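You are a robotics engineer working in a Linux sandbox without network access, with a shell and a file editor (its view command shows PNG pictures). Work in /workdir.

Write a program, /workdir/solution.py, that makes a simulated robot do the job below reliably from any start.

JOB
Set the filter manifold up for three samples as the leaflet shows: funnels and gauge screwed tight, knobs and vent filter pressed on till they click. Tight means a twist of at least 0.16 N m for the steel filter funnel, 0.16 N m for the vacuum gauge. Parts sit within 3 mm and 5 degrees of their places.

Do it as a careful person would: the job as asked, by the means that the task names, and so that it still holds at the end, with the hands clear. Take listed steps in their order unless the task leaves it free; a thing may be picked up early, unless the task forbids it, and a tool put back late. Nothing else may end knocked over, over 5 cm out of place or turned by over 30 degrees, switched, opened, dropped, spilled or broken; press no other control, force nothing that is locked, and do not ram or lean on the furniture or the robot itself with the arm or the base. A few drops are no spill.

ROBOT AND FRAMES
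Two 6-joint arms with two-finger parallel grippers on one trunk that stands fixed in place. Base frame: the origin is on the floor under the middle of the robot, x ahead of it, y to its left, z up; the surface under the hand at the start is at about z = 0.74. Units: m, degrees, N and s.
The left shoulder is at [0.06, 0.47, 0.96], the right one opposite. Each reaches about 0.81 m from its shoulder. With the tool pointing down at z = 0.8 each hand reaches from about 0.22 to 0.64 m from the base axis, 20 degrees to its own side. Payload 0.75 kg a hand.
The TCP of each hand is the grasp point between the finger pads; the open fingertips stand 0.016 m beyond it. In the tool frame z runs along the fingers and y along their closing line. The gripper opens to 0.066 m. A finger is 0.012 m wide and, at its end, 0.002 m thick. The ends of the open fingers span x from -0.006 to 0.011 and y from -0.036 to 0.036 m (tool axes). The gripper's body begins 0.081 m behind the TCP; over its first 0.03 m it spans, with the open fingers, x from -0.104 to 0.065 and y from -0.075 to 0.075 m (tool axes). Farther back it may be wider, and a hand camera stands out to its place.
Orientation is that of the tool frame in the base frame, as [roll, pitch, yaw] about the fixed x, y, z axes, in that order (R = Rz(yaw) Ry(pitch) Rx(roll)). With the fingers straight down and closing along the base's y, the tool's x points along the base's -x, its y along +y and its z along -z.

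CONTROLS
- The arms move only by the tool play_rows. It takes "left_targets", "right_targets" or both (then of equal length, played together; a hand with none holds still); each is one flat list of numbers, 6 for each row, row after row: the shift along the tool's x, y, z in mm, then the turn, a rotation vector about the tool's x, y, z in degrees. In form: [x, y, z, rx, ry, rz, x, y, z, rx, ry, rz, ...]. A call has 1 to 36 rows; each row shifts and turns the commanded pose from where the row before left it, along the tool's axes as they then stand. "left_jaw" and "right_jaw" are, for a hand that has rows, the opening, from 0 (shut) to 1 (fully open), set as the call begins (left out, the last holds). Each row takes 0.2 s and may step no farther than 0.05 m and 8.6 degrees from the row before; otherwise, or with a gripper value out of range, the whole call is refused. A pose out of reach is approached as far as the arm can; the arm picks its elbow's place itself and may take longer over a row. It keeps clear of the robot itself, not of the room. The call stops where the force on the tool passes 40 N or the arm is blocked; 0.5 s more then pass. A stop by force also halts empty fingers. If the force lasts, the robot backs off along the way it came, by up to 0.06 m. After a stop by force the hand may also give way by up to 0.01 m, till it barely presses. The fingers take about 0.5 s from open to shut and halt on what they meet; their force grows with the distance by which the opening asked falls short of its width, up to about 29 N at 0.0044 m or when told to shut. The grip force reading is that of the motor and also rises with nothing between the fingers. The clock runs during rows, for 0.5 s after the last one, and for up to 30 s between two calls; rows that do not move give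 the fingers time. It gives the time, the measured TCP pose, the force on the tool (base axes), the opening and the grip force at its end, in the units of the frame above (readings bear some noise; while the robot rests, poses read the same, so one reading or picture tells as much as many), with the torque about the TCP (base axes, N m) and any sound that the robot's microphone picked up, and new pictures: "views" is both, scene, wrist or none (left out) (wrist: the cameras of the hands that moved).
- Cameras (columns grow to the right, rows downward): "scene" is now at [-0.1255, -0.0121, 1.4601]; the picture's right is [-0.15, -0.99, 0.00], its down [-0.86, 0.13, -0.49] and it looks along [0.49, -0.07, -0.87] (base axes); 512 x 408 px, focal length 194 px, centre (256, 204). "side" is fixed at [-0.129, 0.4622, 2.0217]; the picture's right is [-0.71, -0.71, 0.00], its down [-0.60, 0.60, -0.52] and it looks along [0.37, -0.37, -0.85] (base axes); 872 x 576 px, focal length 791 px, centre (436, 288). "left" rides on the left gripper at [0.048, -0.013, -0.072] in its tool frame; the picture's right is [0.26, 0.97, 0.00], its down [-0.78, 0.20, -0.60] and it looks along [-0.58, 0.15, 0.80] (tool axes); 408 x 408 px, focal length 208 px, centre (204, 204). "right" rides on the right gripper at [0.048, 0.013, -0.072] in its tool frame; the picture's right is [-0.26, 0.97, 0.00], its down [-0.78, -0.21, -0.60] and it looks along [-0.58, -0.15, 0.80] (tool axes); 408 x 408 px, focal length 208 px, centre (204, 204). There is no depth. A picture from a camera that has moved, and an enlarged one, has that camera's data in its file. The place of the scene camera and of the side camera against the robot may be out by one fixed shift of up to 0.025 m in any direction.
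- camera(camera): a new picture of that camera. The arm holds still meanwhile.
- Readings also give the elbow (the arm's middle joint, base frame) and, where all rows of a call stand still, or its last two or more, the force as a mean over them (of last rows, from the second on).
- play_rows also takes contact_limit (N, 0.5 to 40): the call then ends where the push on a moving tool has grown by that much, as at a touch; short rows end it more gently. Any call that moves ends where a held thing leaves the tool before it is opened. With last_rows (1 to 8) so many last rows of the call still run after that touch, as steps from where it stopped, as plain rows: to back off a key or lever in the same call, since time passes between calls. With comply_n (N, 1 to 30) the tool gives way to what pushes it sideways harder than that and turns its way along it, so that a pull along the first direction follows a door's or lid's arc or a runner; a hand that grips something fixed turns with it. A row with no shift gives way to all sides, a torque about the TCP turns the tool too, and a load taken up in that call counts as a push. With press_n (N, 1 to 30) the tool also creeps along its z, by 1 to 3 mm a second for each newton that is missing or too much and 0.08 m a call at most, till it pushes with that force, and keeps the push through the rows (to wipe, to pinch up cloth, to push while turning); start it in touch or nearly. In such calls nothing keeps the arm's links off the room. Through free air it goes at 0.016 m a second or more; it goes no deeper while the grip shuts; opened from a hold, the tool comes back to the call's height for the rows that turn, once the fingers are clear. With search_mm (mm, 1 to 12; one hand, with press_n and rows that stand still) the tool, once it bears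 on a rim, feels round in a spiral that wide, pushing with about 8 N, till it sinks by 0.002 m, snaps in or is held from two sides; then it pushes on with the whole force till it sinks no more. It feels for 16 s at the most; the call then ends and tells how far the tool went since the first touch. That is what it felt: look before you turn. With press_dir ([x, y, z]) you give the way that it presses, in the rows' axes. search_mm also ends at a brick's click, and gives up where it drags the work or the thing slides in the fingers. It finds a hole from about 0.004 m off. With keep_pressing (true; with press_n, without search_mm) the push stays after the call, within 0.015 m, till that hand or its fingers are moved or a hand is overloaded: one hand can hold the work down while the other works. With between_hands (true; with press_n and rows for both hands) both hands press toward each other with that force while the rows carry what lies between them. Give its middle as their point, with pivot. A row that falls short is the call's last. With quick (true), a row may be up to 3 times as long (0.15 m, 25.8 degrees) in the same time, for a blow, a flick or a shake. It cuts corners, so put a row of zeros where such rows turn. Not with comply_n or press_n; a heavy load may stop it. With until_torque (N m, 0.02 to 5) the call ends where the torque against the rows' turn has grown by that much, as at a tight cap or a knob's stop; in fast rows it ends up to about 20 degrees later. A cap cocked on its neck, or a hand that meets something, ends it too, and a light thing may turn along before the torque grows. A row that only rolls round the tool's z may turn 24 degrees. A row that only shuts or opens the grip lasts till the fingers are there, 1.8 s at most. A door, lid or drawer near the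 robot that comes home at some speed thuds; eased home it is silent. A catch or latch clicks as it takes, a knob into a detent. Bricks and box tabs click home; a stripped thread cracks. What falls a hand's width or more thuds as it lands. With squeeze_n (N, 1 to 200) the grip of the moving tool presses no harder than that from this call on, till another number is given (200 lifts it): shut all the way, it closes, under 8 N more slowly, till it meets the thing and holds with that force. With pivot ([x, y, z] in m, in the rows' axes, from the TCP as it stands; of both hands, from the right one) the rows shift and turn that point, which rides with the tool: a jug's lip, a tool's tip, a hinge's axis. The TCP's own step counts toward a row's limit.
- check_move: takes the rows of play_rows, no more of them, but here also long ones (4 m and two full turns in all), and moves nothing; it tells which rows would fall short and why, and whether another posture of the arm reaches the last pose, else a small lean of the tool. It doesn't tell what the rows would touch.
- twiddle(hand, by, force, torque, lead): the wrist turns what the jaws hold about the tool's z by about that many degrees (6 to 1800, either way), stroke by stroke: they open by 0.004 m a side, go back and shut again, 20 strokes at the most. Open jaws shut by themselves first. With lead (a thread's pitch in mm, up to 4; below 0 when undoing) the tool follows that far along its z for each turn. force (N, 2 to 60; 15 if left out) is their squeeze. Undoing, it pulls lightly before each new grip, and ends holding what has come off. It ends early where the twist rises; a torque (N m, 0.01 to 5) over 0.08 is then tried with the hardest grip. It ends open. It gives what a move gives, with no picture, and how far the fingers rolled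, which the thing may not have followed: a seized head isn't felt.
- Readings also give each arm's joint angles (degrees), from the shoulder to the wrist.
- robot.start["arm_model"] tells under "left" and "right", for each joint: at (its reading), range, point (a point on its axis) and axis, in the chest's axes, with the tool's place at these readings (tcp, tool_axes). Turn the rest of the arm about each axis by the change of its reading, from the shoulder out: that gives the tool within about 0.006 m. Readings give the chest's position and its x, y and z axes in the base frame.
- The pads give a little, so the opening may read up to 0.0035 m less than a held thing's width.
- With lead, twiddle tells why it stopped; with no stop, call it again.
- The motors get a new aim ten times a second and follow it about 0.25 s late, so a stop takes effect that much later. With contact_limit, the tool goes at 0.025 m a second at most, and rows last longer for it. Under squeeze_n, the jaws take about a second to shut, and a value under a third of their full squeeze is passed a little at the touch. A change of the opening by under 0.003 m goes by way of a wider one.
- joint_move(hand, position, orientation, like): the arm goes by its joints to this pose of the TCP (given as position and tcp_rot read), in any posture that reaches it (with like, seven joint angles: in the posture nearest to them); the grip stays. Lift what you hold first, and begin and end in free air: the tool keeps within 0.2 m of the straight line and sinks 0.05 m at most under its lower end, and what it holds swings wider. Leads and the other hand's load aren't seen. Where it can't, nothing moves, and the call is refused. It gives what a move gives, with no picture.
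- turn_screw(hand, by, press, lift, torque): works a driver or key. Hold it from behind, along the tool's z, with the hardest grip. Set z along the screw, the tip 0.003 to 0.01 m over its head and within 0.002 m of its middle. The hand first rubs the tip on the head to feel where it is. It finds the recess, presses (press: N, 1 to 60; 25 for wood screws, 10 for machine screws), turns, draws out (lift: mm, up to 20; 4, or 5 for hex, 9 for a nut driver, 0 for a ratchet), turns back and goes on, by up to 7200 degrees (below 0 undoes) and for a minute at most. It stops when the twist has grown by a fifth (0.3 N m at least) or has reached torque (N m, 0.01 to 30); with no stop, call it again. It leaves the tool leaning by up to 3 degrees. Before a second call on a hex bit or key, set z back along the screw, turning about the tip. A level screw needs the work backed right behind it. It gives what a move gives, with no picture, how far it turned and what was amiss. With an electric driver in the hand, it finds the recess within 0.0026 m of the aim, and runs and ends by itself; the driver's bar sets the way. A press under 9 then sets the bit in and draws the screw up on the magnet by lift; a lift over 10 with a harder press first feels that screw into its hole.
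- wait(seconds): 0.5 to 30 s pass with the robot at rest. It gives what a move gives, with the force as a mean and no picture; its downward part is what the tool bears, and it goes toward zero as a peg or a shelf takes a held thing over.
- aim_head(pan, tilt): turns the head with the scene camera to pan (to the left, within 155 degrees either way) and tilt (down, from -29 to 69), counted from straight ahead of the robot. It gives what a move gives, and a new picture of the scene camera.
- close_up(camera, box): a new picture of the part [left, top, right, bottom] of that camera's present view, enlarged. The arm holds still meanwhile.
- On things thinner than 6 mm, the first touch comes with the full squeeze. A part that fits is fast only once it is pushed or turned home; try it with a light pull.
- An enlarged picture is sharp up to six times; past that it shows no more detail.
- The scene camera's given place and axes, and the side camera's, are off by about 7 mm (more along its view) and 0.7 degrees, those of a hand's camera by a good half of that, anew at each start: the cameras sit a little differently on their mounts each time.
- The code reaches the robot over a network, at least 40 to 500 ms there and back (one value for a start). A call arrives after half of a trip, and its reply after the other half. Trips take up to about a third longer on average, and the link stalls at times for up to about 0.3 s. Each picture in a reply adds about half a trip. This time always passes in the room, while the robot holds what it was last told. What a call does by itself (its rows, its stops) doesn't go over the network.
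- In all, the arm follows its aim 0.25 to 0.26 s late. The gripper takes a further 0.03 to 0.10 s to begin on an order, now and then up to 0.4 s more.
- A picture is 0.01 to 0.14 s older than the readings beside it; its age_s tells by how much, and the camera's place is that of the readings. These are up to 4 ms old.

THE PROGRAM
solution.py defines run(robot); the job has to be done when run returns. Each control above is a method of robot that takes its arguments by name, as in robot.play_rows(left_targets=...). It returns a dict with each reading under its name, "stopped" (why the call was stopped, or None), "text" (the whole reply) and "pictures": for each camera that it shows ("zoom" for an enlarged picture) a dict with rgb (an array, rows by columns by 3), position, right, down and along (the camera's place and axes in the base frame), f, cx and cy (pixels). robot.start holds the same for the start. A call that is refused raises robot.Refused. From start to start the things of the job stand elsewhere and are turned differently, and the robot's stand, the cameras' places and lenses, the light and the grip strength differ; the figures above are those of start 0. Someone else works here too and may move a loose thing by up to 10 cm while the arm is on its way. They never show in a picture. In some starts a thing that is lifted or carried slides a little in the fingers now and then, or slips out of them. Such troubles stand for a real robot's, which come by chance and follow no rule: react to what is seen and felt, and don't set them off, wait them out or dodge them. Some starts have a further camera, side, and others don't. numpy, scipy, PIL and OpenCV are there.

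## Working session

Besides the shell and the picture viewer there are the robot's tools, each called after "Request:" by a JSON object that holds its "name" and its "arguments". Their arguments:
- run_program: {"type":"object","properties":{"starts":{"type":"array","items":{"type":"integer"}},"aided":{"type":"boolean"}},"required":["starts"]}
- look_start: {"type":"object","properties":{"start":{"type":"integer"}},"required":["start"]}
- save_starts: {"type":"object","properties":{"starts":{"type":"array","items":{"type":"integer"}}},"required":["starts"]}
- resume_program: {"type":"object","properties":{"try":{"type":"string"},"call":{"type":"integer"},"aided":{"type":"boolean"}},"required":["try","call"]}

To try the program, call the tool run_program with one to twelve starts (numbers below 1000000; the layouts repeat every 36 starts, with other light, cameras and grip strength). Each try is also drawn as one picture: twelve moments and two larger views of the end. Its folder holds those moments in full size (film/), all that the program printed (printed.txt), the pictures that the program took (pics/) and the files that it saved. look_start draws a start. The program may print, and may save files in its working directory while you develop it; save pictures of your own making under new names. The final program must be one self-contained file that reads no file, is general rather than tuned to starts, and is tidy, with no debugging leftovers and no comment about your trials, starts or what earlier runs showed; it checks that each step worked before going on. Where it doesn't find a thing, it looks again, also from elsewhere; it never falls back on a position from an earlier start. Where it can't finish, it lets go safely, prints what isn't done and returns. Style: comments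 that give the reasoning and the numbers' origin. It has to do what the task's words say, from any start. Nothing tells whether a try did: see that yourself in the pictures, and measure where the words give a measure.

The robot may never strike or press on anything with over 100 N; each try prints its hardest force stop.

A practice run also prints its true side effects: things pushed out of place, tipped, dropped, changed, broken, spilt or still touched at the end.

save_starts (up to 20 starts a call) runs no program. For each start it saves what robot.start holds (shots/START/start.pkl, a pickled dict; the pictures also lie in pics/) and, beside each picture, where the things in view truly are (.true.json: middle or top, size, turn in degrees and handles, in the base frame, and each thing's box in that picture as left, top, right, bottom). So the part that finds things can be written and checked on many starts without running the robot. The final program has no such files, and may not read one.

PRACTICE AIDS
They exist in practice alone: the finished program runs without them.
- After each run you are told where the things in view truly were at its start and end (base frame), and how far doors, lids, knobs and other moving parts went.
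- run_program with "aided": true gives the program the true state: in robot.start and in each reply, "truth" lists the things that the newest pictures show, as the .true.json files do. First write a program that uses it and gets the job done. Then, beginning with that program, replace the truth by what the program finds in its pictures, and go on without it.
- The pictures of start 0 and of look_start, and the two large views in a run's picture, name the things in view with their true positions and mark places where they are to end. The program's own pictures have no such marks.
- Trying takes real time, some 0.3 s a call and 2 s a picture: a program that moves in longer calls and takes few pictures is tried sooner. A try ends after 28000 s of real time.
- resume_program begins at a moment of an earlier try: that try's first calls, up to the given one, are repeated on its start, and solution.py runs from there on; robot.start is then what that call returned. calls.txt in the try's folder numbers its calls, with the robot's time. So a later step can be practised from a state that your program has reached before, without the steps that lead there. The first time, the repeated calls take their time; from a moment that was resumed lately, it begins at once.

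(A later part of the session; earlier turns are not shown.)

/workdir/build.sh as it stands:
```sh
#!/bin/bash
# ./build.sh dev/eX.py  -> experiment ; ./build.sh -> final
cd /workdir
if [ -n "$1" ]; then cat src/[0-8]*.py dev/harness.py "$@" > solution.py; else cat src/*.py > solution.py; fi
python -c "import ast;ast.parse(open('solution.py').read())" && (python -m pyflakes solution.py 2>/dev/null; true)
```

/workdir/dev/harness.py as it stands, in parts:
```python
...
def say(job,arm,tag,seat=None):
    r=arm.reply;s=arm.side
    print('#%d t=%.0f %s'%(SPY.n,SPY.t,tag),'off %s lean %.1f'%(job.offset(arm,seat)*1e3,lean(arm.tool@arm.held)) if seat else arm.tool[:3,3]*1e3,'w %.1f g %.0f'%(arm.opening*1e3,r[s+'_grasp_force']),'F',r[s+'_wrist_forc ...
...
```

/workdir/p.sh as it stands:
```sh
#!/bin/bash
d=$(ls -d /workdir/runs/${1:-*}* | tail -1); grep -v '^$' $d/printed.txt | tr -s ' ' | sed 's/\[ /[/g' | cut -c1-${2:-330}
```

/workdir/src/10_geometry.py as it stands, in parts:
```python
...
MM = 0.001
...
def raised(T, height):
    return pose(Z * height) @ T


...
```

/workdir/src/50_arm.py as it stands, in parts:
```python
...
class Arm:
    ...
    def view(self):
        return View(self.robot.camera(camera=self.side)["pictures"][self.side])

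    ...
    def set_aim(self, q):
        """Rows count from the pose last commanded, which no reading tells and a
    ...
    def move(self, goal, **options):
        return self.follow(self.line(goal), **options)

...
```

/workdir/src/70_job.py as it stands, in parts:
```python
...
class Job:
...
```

View /workdir/start0/pics/000_side.png

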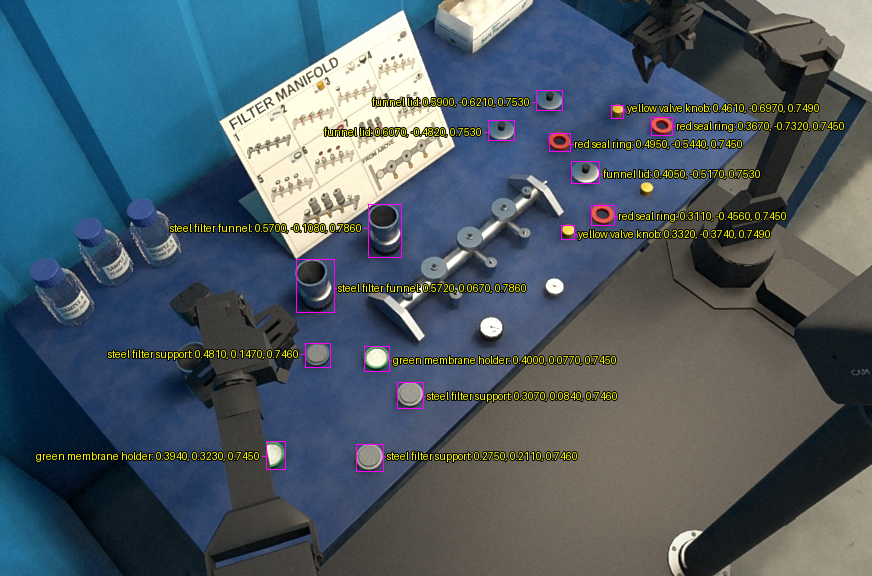

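View /workdir/runs/010_start0/film.png

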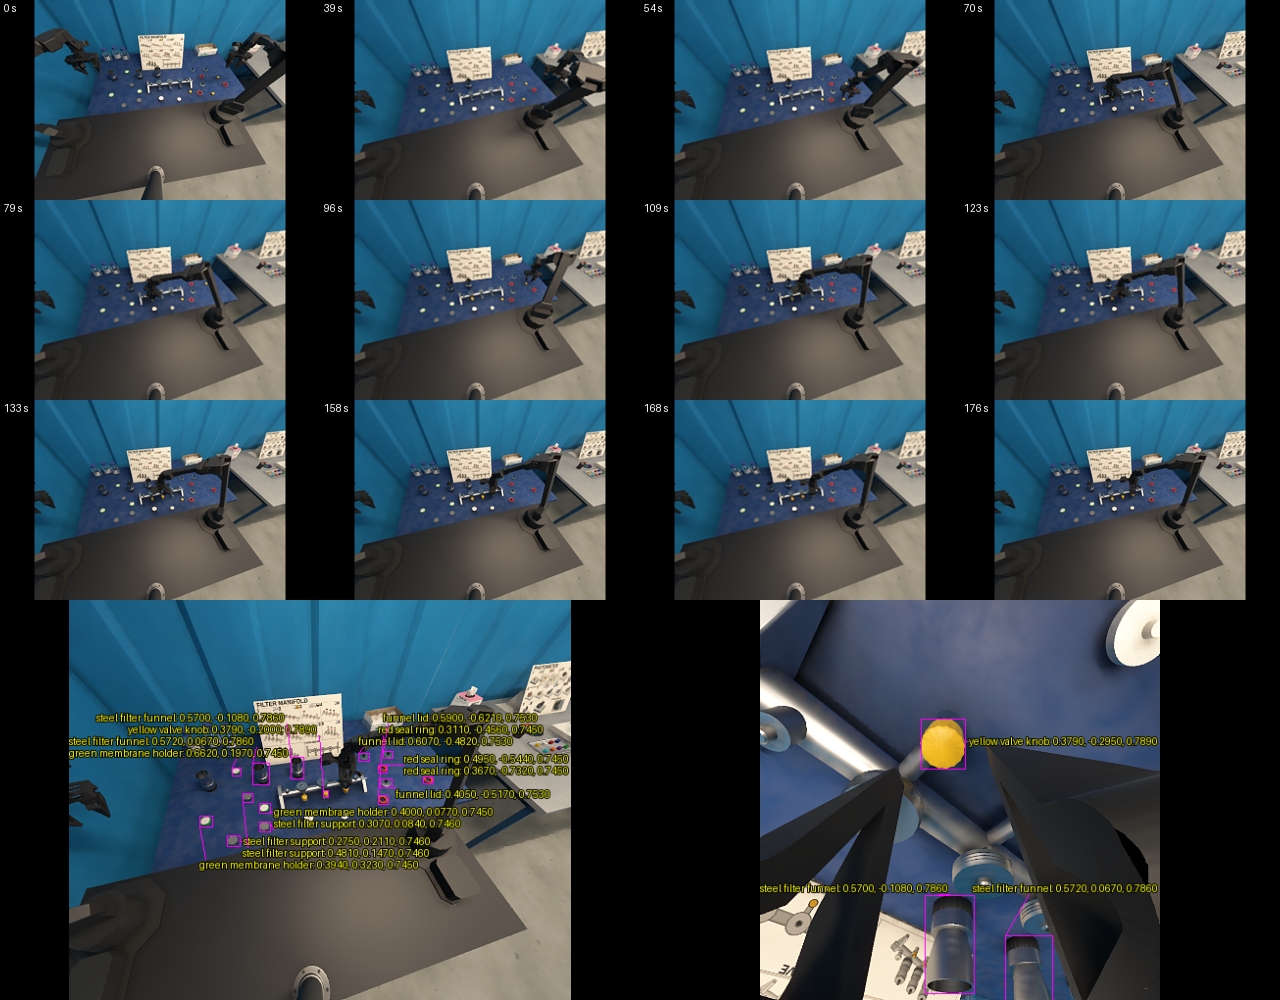

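```bash
cd /workdir && ./p.sh 010 260; ls v pics | head -100; ls runs/010_start0/pics
```

```text
 #11 fit find_camera sh 0.95 n 487 sur 2.2 [-0.2 -3.3 -3.9 0.1 -0. -0.5]
 #11 fit sight_manifold sh 0.65 n 504 sur 1.7 [8.1 -21.8 -2.1 1.2 -1.5 -1.1]
 #14 fit find_camera sh 0.83 n 524 sur 3.7 [6. -5.4 -8. -0.3 0.2 -0.3]
 #14 fit sight_manifold sh 0.64 n 531 sur 1.9 [17.3 -5.8 8.1 0.3 -4. 4.3]
[('seal ring', [0.295, -0.434]), ('seal ring', [0.35, -0.711]), ('seal ring', [0.48, -0.524]), ('valve knob', [0.269, -0.545]), ('membrane holder', [0.389, 0.099]), ('valve knob', [0.444, -0.677]), ('valve knob', [0.317, -0.352]), ('filter support', [0.264, 0.
[-4.06 26.26 -0.49] [0.22 -0.09 0.18 -1.89 -0.16 -0.42]
[2.65 13.95 0.49] [-0.1 0.29 0.16 2.42 2.92 3.1 ]
 #16 fit sight_part knob sh 0.69 n 50 sur 2.0 [7.5 -2.6 1.5 -0.2 -0.5 0. ]
 #18 fit sight_part knob sh 0.68 n 66 sur 1.2 [0.2 -0.5 -0.8 -0.1 -0.3 0. ]
#20 t=60 picked [277.87 -546.57 759.86] w 22.3 g 29 F [2.1, -0.5, 5.2] M [0.04, 0.13, 0.02] e [0.37 0.1 0.07 -0.46 -0.15 0.35]
[4.45 0. 20.41 0.37 -180. 0.28]
 #22 fit sight_load knob sh 0.72 n 52 sur 1.5 [1.4 -0.2 -1. -0.7 -3. 0. ]
 #22 fit sight_manifold sh 0.72 n 445 sur 1.8 [-0.6 -2.2 -0. -0.5 0.1 0.1]
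 #24 fit sight_load knob sh 0.76 n 55 sur 0.7 [0.1 -0.1 -0.7 0. 0.9 0. ]
 #24 fit sight_manifold sh 0.71 n 415 sur 0.8 [-0. -0.3 0.4 -0.1 0.1 -0. ]
#25 t=70 hover off [0.59 -0.87 11.39] lean 0.2 w 22.3 g 29 F [-1.0, 0.3, 0.9] M [-0.01, 0.03, 0.04] e [-0.11 0.6 -0.08 0. 0.24 -0.15]
 TRUE green membrane holder [0.4, 0.077, 0.745] tilt 0 yaw 55.0 [0.74, 0.751]
#27 t=72 in off [0.48 -0.55 -0.14] lean 0.2 w 22.3 g 29 F [0.3, -0.9, 3.6] M [-0.04, 0.03, 0.01] e [-0.17 0.26 0.05 0.06 0.3 -0.22]
 TRUE green membrane holder [0.4, 0.077, 0.745] tilt 0 yaw 55.0 [0.74, 0.751]
#30 t=75 press 4 off [0.33 -0.13 -0.66] lean 0.1 w 22.3 g 29 F [-0.6, -0.7, 3.1] M [0.01, -0.07, 0.06] e [-0.07 0.35 -0.02 -0.06 0.27 -0.15]
#31 t=77 press 8 off [0.27 -0.01 -0.88] lean 0.2 w 22.3 g 29 F [-1.8, -2.7, 9.1] M [-0.02, -0.01, 0.08] e [-0.05 0.32 0.09 -0.06 0.09 -0.13]
#32 t=79 press 14 off [0.37 0.09 -1.08] lean 0.2 w 22.3 g 29 F [-4.6, -5.0, 13.7] M [-0.09, 0.12, 0.05] e [-0.05 0.36 0.05 -0.06 0.08 -0.13]
#33 t=81 press 22 off [0.47 0.09 -1.18] lean 0.2 w 22.3 g 29 F [-7.0, -8.2, 22.0] M [-0.11, 0.2, 0.04] e [-0.06 0.38 0.04 -0.06 0.08 -0.14]
#34 t=83 press 30 off [0.51 -0.04 -11.23] lean 0.0 w 21.6 g 28 F [-10.0, -12.3, 27.8] M [-0.25, 0.32, 0.09] e [-0.06 1.59 0.04 -0.08 -0.93 -0.03]
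 TRUE green membrane holder [0.4, 0.077, 0.745] tilt 0 yaw 55.0 [0.74, 0.751]
#37 t=84 relax off [0.07 -0.09 -10.81] lean 0.1 w 21.6 g 29 F [-1.4, -1.8, 1.9] M [0.05, -0.23, -0.02] e [0.15 1.15 0.5 -0.15 0.11 0.07]
 #40 fit sight_manifold sh 0.67 n 698 sur 0.8 [0. -0.1 0.3 -0.1 -0.1 -0.1]
 TRUE green membrane holder [0.4, 0.077, 0.745] tilt 0 yaw 55.0 [0.74, 0.751]
SAVED k0 at call 41
 #43 fit sight_part knob sh 0.68 n 48 sur 2.1 [6.1 2.5 1.8 -0.1 -0.4 -0. ]
 #45 fit sight_part knob sh 0.67 n 66 sur 1.9 [0.3 -0.3 -1.1 -0. -0.3 -0. ]
#47 t=102 picked [454.85 -678.82 760.65] w 22.3 g 29 F [1.1, 0.8, 1.0] M [0.04, 0.06, -0.05] e [0.17 0.82 0.36 -0.08 -0.33 0.04]
[4.67 0. 20.79 -0.02 179.81 0.37]
 #50 fit sight_load knob sh 0.87 n 67 sur 1.2 [-0.9 -0.2 -1. 0.2 -1.1 0. ]
 #50 fit sight_manifold sh 0.66 n 311 sur 2.2 [0.6 -0.3 -1. -0.4 0.4 0. ]
 #52 fit sight_load knob sh 0.93 n 69 sur 0.2 [0.1 0. 0. 0.1 -0.3 -0. ]
 #52 fit sight_manifold sh 0.60 n 274 sur 1.1 [-0.2 -0.3 0. -0. 0.2 0. ]
#53 t=115 hover off [0.18 0.26 12.19] lean 0.2 w 22.3 g 29 F [-2.9, -2.2, 0.2] M [0.07, 0.02, -0.02] e [-0.2 0.58 0.72 -0.03 0.07 -0.03]
 TRUE yellow valve knob [0.379, -0.199, 0.801] tilt 2 yaw -124.0 [0.791, 0.81]
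 #55 t=117 play_rows: None heard: snap
#55 t=117 in off [0.15 -0.18 0.32] lean 0.2 w 22.3 g 29 F [-1.3, -1.5, 5.7] M [0.06, 0.07, -0.02] e [0.13 0.31 -0.25 -0.27 0.59 0.23]
 TRUE yellow valve knob [0.379, -0.2, 0.789] tilt 2 yaw -124.0 [0.78, 0.799]
#58 t=119 press 4 off [0.15 -0.28 0.32] lean 0.2 w 22.3 g 29 F [0.3, 0.5, 4.9] M [0.07, 0.02, -0.02] e [0.12 0.3 -0.23 -0.27 0.58 0.22]
#59 t=121 press 8 off [0.29 -0.38 0.19] lean 0.1 w 22.3 g 28 F [-1.0, 0.1, 7.9] M [0.1, 0.01, 0.0] e [0.1 0.27 -0.14 -0.31 0.42 0.23]
#60 t=124 press 14 off [0.38 -0.39 0.1 ] lean 0.1 w 22.3 g 29 F [-3.8, -2.2, 13.0] M [-0.05, 0.1, -0.03] e [0.1 0.3 -0.16 -0.31 0.43 0.33]
#61 t=126 press 22 off [0.63 -0.38 -0.13] lean 0.1 w 22.3 g 29 F [-5.9, -4.2, 21.2] M [-0.18, 0.13, -0.07] e [0.08 0.3 -0.11 -0.35 0.27 0.35]
#62 t=128 press 30 off [0.74 -0.57 -0.23] lean 0.1 w 22.3 g 29 F [-11.6, -8.2, 31.9] M [-0.31, 0.21, -0.07] e [0.05 0.3 -0.08 -0.34 0.24 0.21]
 TRUE yellow valve knob [0.379, -0.2, 0.789] tilt 0 yaw -124.0 [0.78, 0.798]
#65 t=129 relax off [-0.04 -0.62 0.39] lean 0.1 w 22.3 g 29 F [-1.4, -0.2, -1.7] M [0.21, -0.18, 0.03] e [-0.05 1.01 0.42 0.07 0.1 -0.06]
 #68 fit sight_manifold sh 0.64 n 424 sur 1.3 [0.1 -0.3 0. -0.3 0. 0. ]
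 TRUE yellow valve knob [0.379, -0.2, 0.789] tilt 0 yaw -124.0 [0.78, 0.798]
SAVED k1 at call 69
 #71 fit sight_part knob sh 0.65 n 48 sur 0.6 [2.1 -0.7 -0.1 -0.1 -0.1 0. ]
 #73 fit sight_part knob sh 0.75 n 73 sur 1.9 [0.5 -0.5 -1.2 -0.3 -0.1 0. ]
#75 t=147 picked [323.25 -354.29 760.1 ] w 22.3 g 29 F [-1.9, -0.7, 1.4] M [-0.03, 0.0, -0.01] e [0.16 0.45 0.28 -0.13 0.45 0.38]
[4.55 0. 20.24 -0.27 -179.86 -0.01]
 #77 fit sight_load knob sh 0.87 n 62 sur 2.2 [1. -0. -3.3 -0.2 -1.8 -0. ]
 #77 fit sight_manifold sh 0.74 n 286 sur 1.9 [-0.3 0.9 0.5 -0. 0.4 -0.3]
 #79 fit sight_load knob sh 0.93 n 67 sur 0.2 [-0. 0. 0.2 0.1 -0.2 -0. ]
 #79 fit sight_manifold sh 0.74 n 252 sur 1.2 [-0.5 -0.1 0.4 -0. 0.1 0. ]
#80 t=158 hover off [-0.68 0.03 11.04] lean 0.1 w 22.3 g 29 F [-2.8, -0.9, 0.4] M [-0.03, 0.04, 0.01] e [-0.29 0.45 0.86 0.22 -0.04 -0.59]
 TRUE yellow valve knob [0.379, -0.294, 0.799] tilt 2 yaw -3.0 [0.79, 0.809]
 #82 t=159 play_rows: None heard: snap
#82 t=159 in off [0.11 -0.45 0.94] lean 0.4 w 22.3 g 29 F [-3.0, -1.9, 9.1] M [0.02, 0.04, -0.01] e [0.15 0.05 -0.22 -0.23 0.79 0.18]
 TRUE yellow valve knob [0.379, -0.295, 0.789] tilt 2 yaw -3.0 [0.78, 0.799]
#85 t=162 press 4 off [-0.01 -0.5 0.86] lean 0.5 w 22.3 g 29 F [-2.2, -1.8, 8.9] M [-0.02, 0.11, 0.03] e [0.19 0.09 -0.27 -0.3 0.89 0.27]
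#86 t=164 press 8 off [-0.12 -0.59 0.96] lean 0.5 w 22.3 g 29 F [-1.8, -1.3, 8.6] M [0.03, 0.0, 0.05] e [0.19 0.06 -0.24 -0.3 0.89 0.27]
#87 t=166 press 14 off [0.03 -0.65 0.85] lean 0.5 w 22.3 g 29 F [-3.0, -2.0, 13.7] M [-0.04, 0.07, 0.03] e [0.22 0.07 -0.21 -0.44 0.81 0.4 ]
#88 t=168 press 22 off [0.25 -0.6 0.63] lean 0.4 w 22.3 g 29 F [-6.5, -2.9, 21.5] M [-0.1, 0.09, -0.02] e [0.18 0.08 -0.18 -0.36 0.68 0.31]
#89 t=171 press 30 off [0.89 -0.18 -2.42] lean 0.4 w 22.3 g 29 F [-9.8, -5.2, 31.6] M [-0.25, 0.34, -0.03] e [0.15 0.45 0. -0.31 -0.19 0.29]
 TRUE yellow valve knob [0.379, -0.295, 0.789] tilt 1 yaw -3.0 [0.78, 0.798]
#92 t=172 relax off [0.49 -0.09 -1.92] lean 0.4 w 22.3 g 29 F [-2.1, 0.0, 5.8] M [0.03, -0.05, 0.0] e [-0.06 0.83 0.48 0.1 0.01 -0.24]
 #95 fit sight_manifold sh 0.67 n 496 sur 0.6 [-0.1 -0.1 -0. -0. 0.1 0.1]
 TRUE yellow valve knob [0.379, -0.295, 0.789] tilt 0 yaw -3.0 [0.78, 0.798]
SAVED k2 at call 96
real 191 cpu 32 robot 175.6 calls 96
pics:

v:
a.png
b.png
000_left.json
000_left.png
000_right.json
000_right.png
000_scene.json
000_scene.png
000_side.json
000_side.png
003_scene.json
003_scene.png
004_zoom.json
004_zoom.png
005_zoom.json
005_zoom.png
006_zoom.json
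006_zoom.png
007_zoom.json
007_zoom.png
008_zoom.json
008_zoom.png
009_zoom.json
009_zoom.png
012_left.json
012_left.png
017_right.json
017_right.png
020_right.json
020_right.png
022_right.json
022_right.png
028_right.json
028_right.png
030_right.json
030_right.png
032_scene.json
032_scene.png
034_scene.json
034_scene.png
035_right.json
035_right.png
042_scene.json
042_scene.png
043_right.json
043_right.png
047_right.json
047_right.png
048_scene.json
048_scene.png
051_right.json
051_right.png
053_right.json
053_right.png
060_right.json
060_right.png
062_right.json
062_right.png
064_scene.json
064_scene.png
066_scene.json
066_scene.png
067_right.json
067_right.png
074_scene.json
074_scene.png
075_right.json
075_right.png
079_right.json
079_right.png
080_scene.json
080_scene.png
083_right.json
083_right.png
085_right.json
085_right.png
090_right.json
090_right.png
092_right.json
092_right.png
094_scene.json
094_scene.png
096_scene.json
096_scene.png
097_right.json
097_right.png
104_scene.json
104_scene.png
105_right.json
105_right.png
109_right.json
109_right.png
110_scene.json
110_scene.png
```

```bash
cd /workdir && python - <<'E'
import pickle
LOG,DATA=pickle.load(open('runs/010_start0/log.pkl','rb'))
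for i,(n,kw,r) in enumerate(LOG):
    if 'heard' in r['text'] or 'heard' in r: print(i+1,n,[l for l in r['text'].split('\n') if 'heard' in l], r.get('heard'))
print(LOG[54][2])
print(LOG[27][2])
E
ls runs/*/pics | grep -c zoom; ls runs; sed -n 1,40p runs/010_start0/calls.txt | cut -c1-150
```

```text
55 play_rows ['heard: snap'] snap
82 play_rows ['heard: snap'] snap
{'stopped': None, 'text': "t: 116.7\nleft_position: [0.31, 0.5068, 0.9957]\nleft_tcp_rot: [179.7, -0.1, -171.6]\nleft_wrist_force: [-0.2, -0.5, 0.0]\nleft_ft_torque: [0.0, 0.01, -0.02]\nleft_grip_width: 0.066\nleft_grasp_force: 0.0\nleft_joint angles: [-8.1, -18.6, 0.0, 121.7, -0.3, 77.0, 0.3]\nleft_elbow: [0.021, 0.464, 1.263]\nright_position: [0.3746, -0.1854, 0.7999]\nright_tcp_rot: [-176.8, -2.7, -55.2]\nright_wrist_force: [-1.3, -1.5, 5.7]\nright_ft_torque: [0.06, 0.07, -0.02]\nright_grip_width: 0.0223\nright_grasp_force: 29.2\nright_joint angles: [43.6, 27.3, 0.0, 104.5, -4.5, 45.5, -78.2]\nright_elbow: [0.198, -0.3389, 1.1989]\nright joints allow a turn about the tool's z of: [250.0, -90.0]\nchest position: [-0.0003, 0.0, 0.9601]\nchest axes: [[1.0, 0.0, 0.0001], [0.0, 1.0, 0.0], [-0.0001, 0.0, 1.0]]\nhead pan, tilt: [-15.0, 55.0]\nheard: snap", 't': 116.7, 'left_position': [0.31, 0.5068, 0.9957], 'left_tcp_rot': [179.7, -0.1, -171.6], 'left_wrist_force': [-0.2, -0.5, 0.0], 'left_ft_torque': [0.0, 0.01, -0.02], 'left_grip_width': 0.066, 'left_grasp_force': 0.0, 'left_joint angles': [-8.1, -18.6, 0.0, 121.7, -0.3, 77.0, 0.3], 'left_elbow': [0.021, 0.464, 1.263], 'right_position': [0.3746, -0.1854, 0.7999], 'right_tcp_rot': [-176.8, -2.7, -55.2], 'right_wrist_force': [-1.3, -1.5, 5.7], 'right_ft_torque': [0.06, 0.07, -0.02], 'right_grip_width': 0.0223, 'right_grasp_force': 29.2, 'right_joint angles': [43.6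, 27.3, 0.0, 104.5, -4.5, 45.5, -78.2], 'right_elbow': [0.198, -0.3389, 1.1989], "right joints allow a turn about the tool's z of": [250.0, -90.0], 'chest position': [-0.0003, 0.0, 0.9601], 'chest axes': [[1.0, 0.0, 0.0001], [0.0, 1.0, 0.0], [-0.0001, 0.0, 1.0]], 'head pan, tilt': [-15.0, 55.0], 'heard': 'snap', 'truth': [{'name': 'steel filter support', 'centre': [0.275, 0.211, 0.746], 'size': [0.044, 0.044, 0.013], 'yaw': -34.0, 'tilt': 0, 'foot_top_z': [0.74, 0.753]}, {'name': 'green membrane holder', 'centre': [0.662, 0.197, 0.745], 'size': [0.044, 0.044, 0.011], 'yaw': -72.0, 'tilt': 0, 'foot_top_z': [0.74, 0.751]}, {'name': 'red seal ring', 'centre': [0.367, -0.732, 0.745], 'size': [0.044, 0.044, 0.011], 'yaw': 32.0, 'tilt': 0, 'foot_top_z': [0.74, 0.751]}, {'name': 'funnel lid', 'centre': [0.607, -0.482, 0.753], 'size': [0.056, 0.056, 0.026], 'yaw': 47.0, 'tilt': 0, 'foot_top_z': [0.74, 0.766]}, {'name': 'steel filter support', 'centre': [0.481, 0.147, 0.746], 'size': [0.044, 0.044, 0.013], 'yaw': 177.0, 'tilt': 0, 'foot_top_z': [0.74, 0.753]}, {'name': 'green membrane holder', 'centre': [0.4, 0.077, 0.745], 'size': [0.044, 0.044, 0.011], 'yaw': 55.0, 'tilt': 0, 'foot_top_z': [0.74, 0.751]}, {'name': 'red seal ring', 'centre': [0.495, -0.544, 0.745], 'size': [0.044, 0.044, 0.011], 'yaw': -91.0, 'tilt': 0, 'foot_top_z': [0.74, 0.751]}, {'name': 'funnel lid', 'centre': [0.405, -0.517, 0.753], 'size': [0.056, 0.056, 0.026], 'yaw': -106.0, 'tilt': 0, 'foot_top_z': [0.74, 0.766]}, {'name': 'steel filter support', 'centre': [0.307, 0.084, 0.746], 'size': [0.044, 0.044, 0.013], 'yaw': 161.0, 'tilt': 0, 'foot_top_z': [0.74, 0.753]}, {'name': 'green membrane holder', 'centre': [0.394, 0.323, 0.745], 'size': [0.044, 0.044, 0.011], 'yaw': -69.0, 'tilt': 0, 'foot_top_z': [0.74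, 0.751]}, {'name': 'red seal ring', 'centre': [0.311, -0.456, 0.745], 'size': [0.044, 0.044, 0.011], 'yaw': -10.0, 'tilt': 0, 'foot_top_z': [0.74, 0.751]}, {'name': 'funnel lid', 'centre': [0.59, -0.621, 0.753], 'size': [0.056, 0.056, 0.026], 'yaw': 6.0, 'tilt': 0, 'foot_top_z': [0.74, 0.766]}, {'name': 'steel filter funnel', 'centre': [0.572, 0.067, 0.786], 'size': [0.058, 0.057, 0.092], 'yaw': -180.0, 'tilt': 0, 'foot_top_z': [0.74, 0.832]}, {'name': 'yellow valve knob', 'centre': [0.379, -0.2, 0.789], 'size': [0.024, 0.024, 0.018], 'yaw': -124.0, 'tilt': 2, 'foot_top_z': [0.78, 0.799]}, {'name': 'steel filter funnel', 'centre': [0.57, -0.108, 0.786], 'size': [0.058, 0.057, 0.092], 'yaw': -124.0, 'tilt': 0, 'foot_top_z': [0.74, 0.832]}, {'name': 'yellow valve knob', 'centre': [0.332, -0.374, 0.749], 'size': [0.024, 0.024, 0.018], 'yaw': -93.0, 'tilt': 0, 'foot_top_z': [0.74, 0.758]}]}
{'stopped': None, 'text': 'taken', 'taken': '', 'truth': [{'name': 'steel filter support', 'centre': [0.275, 0.211, 0.746], 'size': [0.044, 0.044, 0.013], 'yaw': -34.0, 'tilt': 0, 'foot_top_z': [0.74, 0.753]}, {'name': 'green membrane holder', 'centre': [0.662, 0.197, 0.745], 'size': [0.044, 0.044, 0.011], 'yaw': -72.0, 'tilt': 0, 'foot_top_z': [0.74, 0.751]}, {'name': 'red seal ring', 'centre': [0.367, -0.732, 0.745], 'size': [0.044, 0.044, 0.011], 'yaw': 32.0, 'tilt': 0, 'foot_top_z': [0.74, 0.751]}, {'name': 'funnel lid', 'centre': [0.607, -0.482, 0.753], 'size': [0.056, 0.056, 0.026], 'yaw': 47.0, 'tilt': 0, 'foot_top_z': [0.74, 0.766]}, {'name': 'steel filter support', 'centre': [0.481, 0.147, 0.746], 'size': [0.044, 0.044, 0.013], 'yaw': 177.0, 'tilt': 0, 'foot_top_z': [0.74, 0.753]}, {'name': 'green membrane holder', 'centre': [0.4, 0.077, 0.745], 'size': [0.044, 0.044, 0.011], 'yaw':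 55.0, 'tilt': 0, 'foot_top_z': [0.74, 0.751]}, {'name': 'red seal ring', 'centre': [0.495, -0.544, 0.745], 'size': [0.044, 0.044, 0.011], 'yaw': -91.0, 'tilt': 0, 'foot_top_z': [0.74, 0.751]}, {'name': 'funnel lid', 'centre': [0.405, -0.517, 0.753], 'size': [0.056, 0.056, 0.026], 'yaw': -106.0, 'tilt': 0, 'foot_top_z': [0.74, 0.766]}, {'name': 'steel filter support', 'centre': [0.307, 0.084, 0.746], 'size': [0.044, 0.044, 0.013], 'yaw': 161.0, 'tilt': 0, 'foot_top_z': [0.74, 0.753]}, {'name': 'green membrane holder', 'centre': [0.394, 0.323, 0.745], 'size': [0.044, 0.044, 0.011], 'yaw': -69.0, 'tilt': 0, 'foot_top_z': [0.74, 0.751]}, {'name': 'red seal ring', 'centre': [0.311, -0.456, 0.745], 'size': [0.044, 0.044, 0.011], 'yaw': -10.0, 'tilt': 0, 'foot_top_z': [0.74, 0.751]}, {'name': 'funnel lid', 'centre': [0.59, -0.621, 0.753], 'size': [0.056, 0.056, 0.026], 'yaw': 6.0, 'tilt': 0, 'foot_top_z': [0.74, 0.766]}, {'name': 'steel filter funnel', 'centre': [0.572, 0.067, 0.786], 'size': [0.058, 0.057, 0.092], 'yaw': -180.0, 'tilt': 0, 'foot_top_z': [0.74, 0.832]}, {'name': 'yellow valve knob', 'centre': [0.461, -0.697, 0.749], 'size': [0.024, 0.024, 0.018], 'yaw': 86.0, 'tilt': 0, 'foot_top_z': [0.74, 0.758]}, {'name': 'steel filter funnel', 'centre': [0.57, -0.108, 0.786], 'size': [0.058, 0.057, 0.092], 'yaw': -124.0, 'tilt': 0, 'foot_top_z': [0.74, 0.832]}, {'name': 'yellow valve knob', 'centre': [0.332, -0.374, 0.749], 'size': [0.024, 0.024, 0.018], 'yaw': -93.0, 'tilt': 0, 'foot_top_z': [0.74, 0.758]}]}
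258
002_start0
003_start0
004_start0
004_start2
004_start3
005_start0
005_start2
005_start3
005_start7
006_start0
007_start1
007_start10
007_start11
007_start12
007_start13
007_start4
007_start5
007_start6
007_start8
007_start9
008_start0
008_start2
009_start0
010_start0
1 1.5 s joint_move
2 2.7 s joint_move
3 3.9 s aim_head
4 4.0 s close_up
5 4.2 s close_up
6 4.3 s close_up
7 4.4 s close_up
8 4.5 s close_up
9 4.7 s close_up
10 29.8 s play_rows
11 29.9 s camera
12 39.0 s play_rows
13 44.9 s play_rows
14 45.0 s camera
15 53.6 s play_rows
16 53.7 s camera
17 56.4 s play_rows
18 56.4 s camera
19 58.2 s play_rows
20 59.5 s play_rows
21 65.9 s play_rows
22 66.0 s camera
23 68.3 s play_rows
24 68.4 s camera
25 70.3 s play_rows
26 70.4 s camera
27 72.2 s play_rows
28 72.3 s camera
29 72.4 s camera
30 74.7 s play_rows
31 76.9 s play_rows
32 79.0 s play_rows
33 81.2 s play_rows
34 83.4 s play_rows
35 83.5 s camera
36 83.6 s camera
37 84.5 s joint_move
38 85.9 s play_rows
39 88.3 s play_rows
40 88.4 s camera
```

```bash
cd /workdir && cat dev/mont.py && python dev/mont.py v/a.png 3 520 runs/010_start0/pics/{030,035,043,047,060,079}_right.png
```

```text
import sys,cv2,numpy as np,os
def mont(ims,cols,out,w=None,names=None):
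    ims=[cv2.imread(i) if isinstance(i,str) else i.copy() for i in ims]
    w=w or ims[0].shape[1]
    ims=[cv2.resize(i,(w,int(round(i.shape[0]*w/i.shape[1]))),interpolation=cv2.INTER_AREA if w<i.shape[1] else cv2.INTER_CUBIC) for i in ims]
    h=max(i.shape[0] for i in ims);rows=-(-len(ims)//cols)
    M=np.zeros((rows*h,cols*w,3),np.uint8)
    for k,i in enumerate(ims):
        if names: cv2.putText(i,str(names[k]),(3,14),0,.45,(0,255,255),1)
        M[k//cols*h:k//cols*h+i.shape[0],k%cols*w:k%cols*w+w]=i
    cv2.imwrite(out,M)
if __name__=='__main__':
    fs=sys.argv[4:]
    mont(fs,int(sys.argv[2]),sys.argv[1],int(sys.argv[3]),[os.path.basename(f)[:-4] for f in fs])
```

View /workdir/v/a.png

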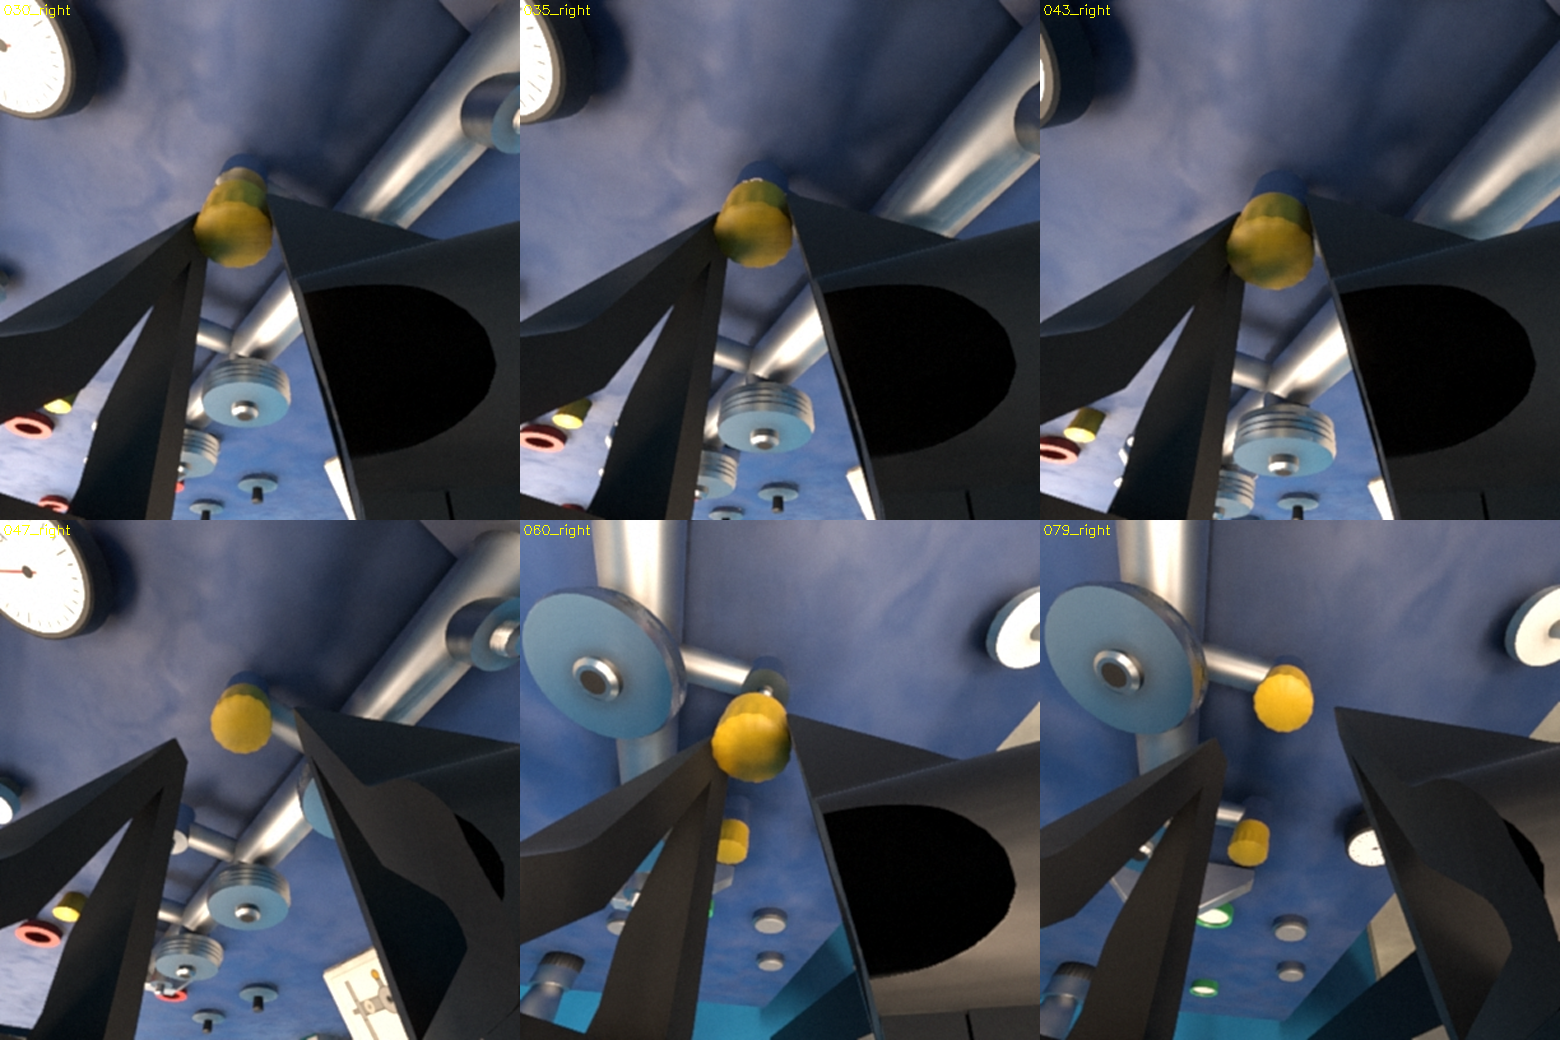

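```bash
cd /workdir && cat > dev/e4.py <<'E'
def experiment(robot):
    job=Job(robot);a=job.right
    a.set_aim(a.aim);say(job,a,'start');T=a.tool
    for h in (1,2,3,4,6,9,14,25):
        a.move(raised(T,h*MM),free=False);say(job,a,'pull %d'%h)
    a.view()
E
./build.sh dev/e4.py; cat dev/ba.py; cat dev/t13.py; cat dev/t16.py
```

```text
from lib import *
def raw(things,eye,gap):
    P=[];W=[]
    for shape,T in things:
        for b in shape:
            p,w=b.edges(apply(inv(T),eye),gap);P.append(apply(T,p));W.append(w@T[:3,:3].T)
    return np.vstack(P),np.vstack(W)
def ba_step(model,p,free,obs,reach,damp=1.0):
    """obs: dicts with v,T,G,cov,mask(optional),screens"""
    H=np.eye(len(free))*damp;b=np.zeros(len(free));base=model(p)
    alt=[model({**p,k:p[k]+1e-4}) for k in free]
    for o in obs:
        v,T=o['v'],o['T'];eye=inv(T)[:3,3];gap=.00093713
        P,W=raw(base,eye,gap);C=apply(T,P);at,n=v.trace(T,P,W)
        k=(C[:,2]>.015)&v.shows(at)
        k[k]=~hidden_by(base,eye,P[k],-.00015)&~hidden_by(o.get('screens',()),np.zeros(3),C[k],.0012)
        if 'mask' in o: k[k]=~o['mask'][at[k,1].astype(int),at[k,0].astype(int)]
        if k.sum()<10: continue
        m=np.full(len(P),np.nan);m[k]=v.edge_offsets(at[k],n[k],reach*o.get('zoom',1));k=np.isfinite(m)
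        Jp=np.array([((v.project(apply(T,raw(a,eye,gap)[0][k]))-at[k])*n[k]).sum(1)/1e-4 for a in alt]).T
        Jc=np.array([((v.project(apply(T@to_pose(e*1e-6),P[k]))-at[k])*n[k]).sum(1)/1e-6 for e in np.eye(6)]).T
        m=m[k];w=1/(1+(m/(.6*reach*o.get('zoom',1)))**2)**2
        hold=np.linalg.inv(o['cov']);off=to_step(inv(o['G'])@T)
        A=Jc.T@(Jc*w[:,None])+hold;B=Jc.T@(Jp*w[:,None]);a=Jc.T@(w*m)-hold@off
        H+=Jp.T@(Jp*w[:,None])-B.T@np.linalg.solve(A,B);b+=Jp.T@(w*m)-B.T@np.linalg.solve(A,a)
        o['lin']=(A,B,a)
    d=np.linalg.solve(H,b)
    for o in obs:
        if 'lin' in o:
            A,B,a=o.pop('lin');o['T']=o['T']@to_pose(np.linalg.solve(A,a-B@d))
    p=dict(p)
    for k,x in zip(free,d): p[k]+=x
    return p
from lib import *
OUT={}
for s in (1,4,5,6,8,9,10,11,12,13,0,2,3):
    d=f'../runs/007_start{s}' if s not in(0,2,3) else f'../runs/004_start{s}'
    V=[View(pic(f)) for f in sorted(glob.glob(d+'/pics/*zoom.png'))[:6]];t=time.time()
    M,cam=find_manifold(V);t1=time.time()
    known=[(MANIFOLD,M)];F=[x for v in V for x in sightings(v,cam,KINDS,known)]
    B=best_sightings(F,{k:9 for k in KINDS},known,.1)
    print(s,round(t1-t,1),round(time.time()-t1,1),' | '.join(k.name.split()[-1][:4]+' '+' '.join('%d'%(100*b.score) for b in B if b.kind is k) for k in KINDS))
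    B=best_sightings(F,{k:1 if k in(GAUGE,VENT) else 3 for k in KINDS},known,.2)
    E=np.array([min((b.pose[:2,3]-p[:2] for b in B if b.kind is k),key=norm) for k,p in truth(s)])*1e3
    print('   ',np.median(E,0).round(1),np.sort(norm(E-np.median(E,0),axis=1))[-4:].round(1))
    OUT[s]=dict(M=M,cam=cam,off=np.median(E,0)/1e3,parts=[(KINDS.index(b.kind),b.pose,V.index(b.view)) for b in B],dir=d)
pickle.dump(OUT,open('surv.pkl','wb'))
from lib import *
ims=[]
class R: pass
for s in (0,2,3):
    R.start=pickle.load(open(f'../shots/{s}/start.pkl','rb'))
    for side in ('right','left'):
        a=Arm(R,side);C=fit(View(R.start['pictures'][side]),[(fingers(.066),I)],inv(a.mount),spread(3.5,.3,a.mount),tries=60).T
        print(s,side,inv(C)[:3,3]*1e3)
        for l in pickle.load(open(f'../runs/004_start{s}/log.pkl','rb')):
            if l[0]=='jaw' and l[1]==side:
                w=l[-1][side+'_grip_width'];v=View(l[-1]['pictures'][side])
                g=np.mgrid[:408,:408];P=np.c_[(g[1].ravel()-203.5)/v.f,(g[0].ravel()-203.5)/v.f,np.ones(408*408)]*.2
                m=hidden_by([(fingers(w),C)],np.zeros(3),P,0).reshape(408,408).astype(np.uint8)
                im=(255*(v.rgb[:,:,::-1]/255.)**.6).astype(np.uint8).copy();cv2.drawContours(im,cv2.findContours(m,1,1)[0],-1,(0,255,0));cv2.putText(im,'%.0f'%(w*1e3),(5,20),0,.7,(0,255,255));ims.append(im)
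mont(ims,6,'../v/a.png',300)
```

Request:
{"name": "resume_program", "arguments": {"try": "010_start0", "call": 37, "aided": true}}

```text
start 0: the program ran to its end; ended at 98 s after 10 calls; force stops 0; side effects: mf knob is still touched; picture: runs/011_start0/film.png
truly, at the start (base frame, m): steel filter support middle [0.275, 0.211, 0.746], turned -34.0 degrees; green membrane holder middle [0.662, 0.197, 0.745], turned -72.0 degrees; red seal ring middle [0.367, -0.732, 0.745], turned 32.0 degrees; funnel lid middle [0.607, -0.482, 0.753], turned 47.0 degrees; steel filter support middle [0.481, 0.147, 0.746], turned 177.0 degrees; green membrane holder middle [0.4, 0.077, 0.745], turned 55.0 degrees; red seal ring middle [0.495, -0.544, 0.745], turned -91.0 degrees; funnel lid middle [0.405, -0.517, 0.753], turned -106.0 degrees; steel filter support middle [0.307, 0.084, 0.746], turned 161.0 degrees; green membrane holder middle [0.394, 0.323, 0.745], turned -69.0 degrees; red seal ring middle [0.311, -0.456, 0.745], turned -10.0 degrees; funnel lid middle [0.59, -0.621, 0.753], turned 6.0 degrees; steel filter funnel middle [0.572, 0.067, 0.786], turned -180.0 degrees; yellow valve knob middle [0.461, -0.697, 0.749], turned 86.0 degrees; steel filter funnel middle [0.57, -0.108, 0.786], turned -124.0 degrees; yellow valve knob middle [0.332, -0.374, 0.749], turned -93.0 degrees
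truly, at the end (base frame, m): steel filter support middle [0.275, 0.211, 0.746], turned -34.0 degrees; green membrane holder middle [0.662, 0.197, 0.745], turned -72.0 degrees; red seal ring middle [0.367, -0.732, 0.745], turned 32.0 degrees; funnel lid middle [0.607, -0.482, 0.753], turned 47.0 degrees; steel filter support middle [0.481, 0.147, 0.746], turned 177.0 degrees; green membrane holder middle [0.4, 0.077, 0.745], turned 55.0 degrees; red seal ring middle [0.495, -0.544, 0.745], turned -91.0 degrees; funnel lid middle [0.405, -0.517, 0.753], turned -106.0 degrees; steel filter support middle [0.307, 0.084, 0.746], turned 161.0 degrees; green membrane holder middle [0.394, 0.323, 0.745], turned -69.0 degrees; red seal ring middle [0.311, -0.456, 0.745], turned -10.0 degrees; funnel lid middle [0.59, -0.621, 0.753], turned 6.0 degrees; steel filter funnel middle [0.572, 0.067, 0.786], turned -180.0 degrees; yellow valve knob middle [0.461, -0.697, 0.749], turned 86.0 degrees; steel filter funnel middle [0.57, -0.108, 0.786], turned -124.0 degrees; yellow valve knob middle [0.332, -0.374, 0.749], turned -93.0 degrees
```

```bash
cd /workdir && ./p.sh 011
```

```text
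#1 t=85 start [378.6 -97.1 789. ] w 21.6 g 29 F [-0.7, -0.1, -0.1] M [0.04, -0.15, 0.04] e [-0. 1.15 0.5 0.01 -0. -0.11]
#2 t=86 pull 1 [378.5 -97.1 789.3] w 21.6 g 29 F [1.1, 1.9, -9.3] M [0.0, -0.1, 0.03] e [0.01 1.98 0.72 -0. -0.1 0.01]
#3 t=88 pull 2 [378.3 -97.1 789.3] w 21.6 g 29 F [4.8, 7.0, -7.7] M [-0.01, 0.02, -0.04] e [0.14 2.02 0.11 -0.14 -0.4 0.24]
#4 t=89 pull 3 [378.4 -97.2 789.4] w 21.6 g 29 F [1.2, 1.2, -12.2] M [0.01, -0.11, -0.01] e [0.23 2.12 1.09 -0.12 -0.52 0.26]
#5 t=91 pull 4 [378.4 -97.2 789.4] w 21.6 g 29 F [1.1, 2.1, -14.2] M [0.03, -0.11, 0.01] e [0.09 2.23 1.11 -0.01 -0.65 0.11]
#6 t=92 pull 6 [378.3 -97.2 789.4] w 21.6 g 29 F [3.1, 2.9, -15.5] M [-0.02, -0.14, 0.01] e [0.1 2.49 1.07 -0.01 -0.76 0.13]
#7 t=94 pull 9 [376.6 -98.1 789.5] w 21.6 g 28 F [1.2, 3.4, -15.7] M [0.08, -0.18, -0.02] e [0.21 2.73 1.26 0.1 -0.79 0.2 ]
 #8 t=96 play_rows: None heard: pop
#8 t=96 pull 14 [374.5 -99.3 790.7] w 21.6 g 29 F [-0.2, 3.0, -14.7] M [0.1, -0.08, 0.06] e [0.38 3.25 1.09 0.23 -0.25 0. ]
#9 t=98 pull 25 [378.8 -96.8 814.5] w 21.2 g 29 F [-0.2, -0.8, -2.0] M [0.05, 0.0, 0.02] e [0.19 1.87 0.85 0.24 -0.03 0.05]
real 15 cpu 1 robot 98.2 calls 10
```

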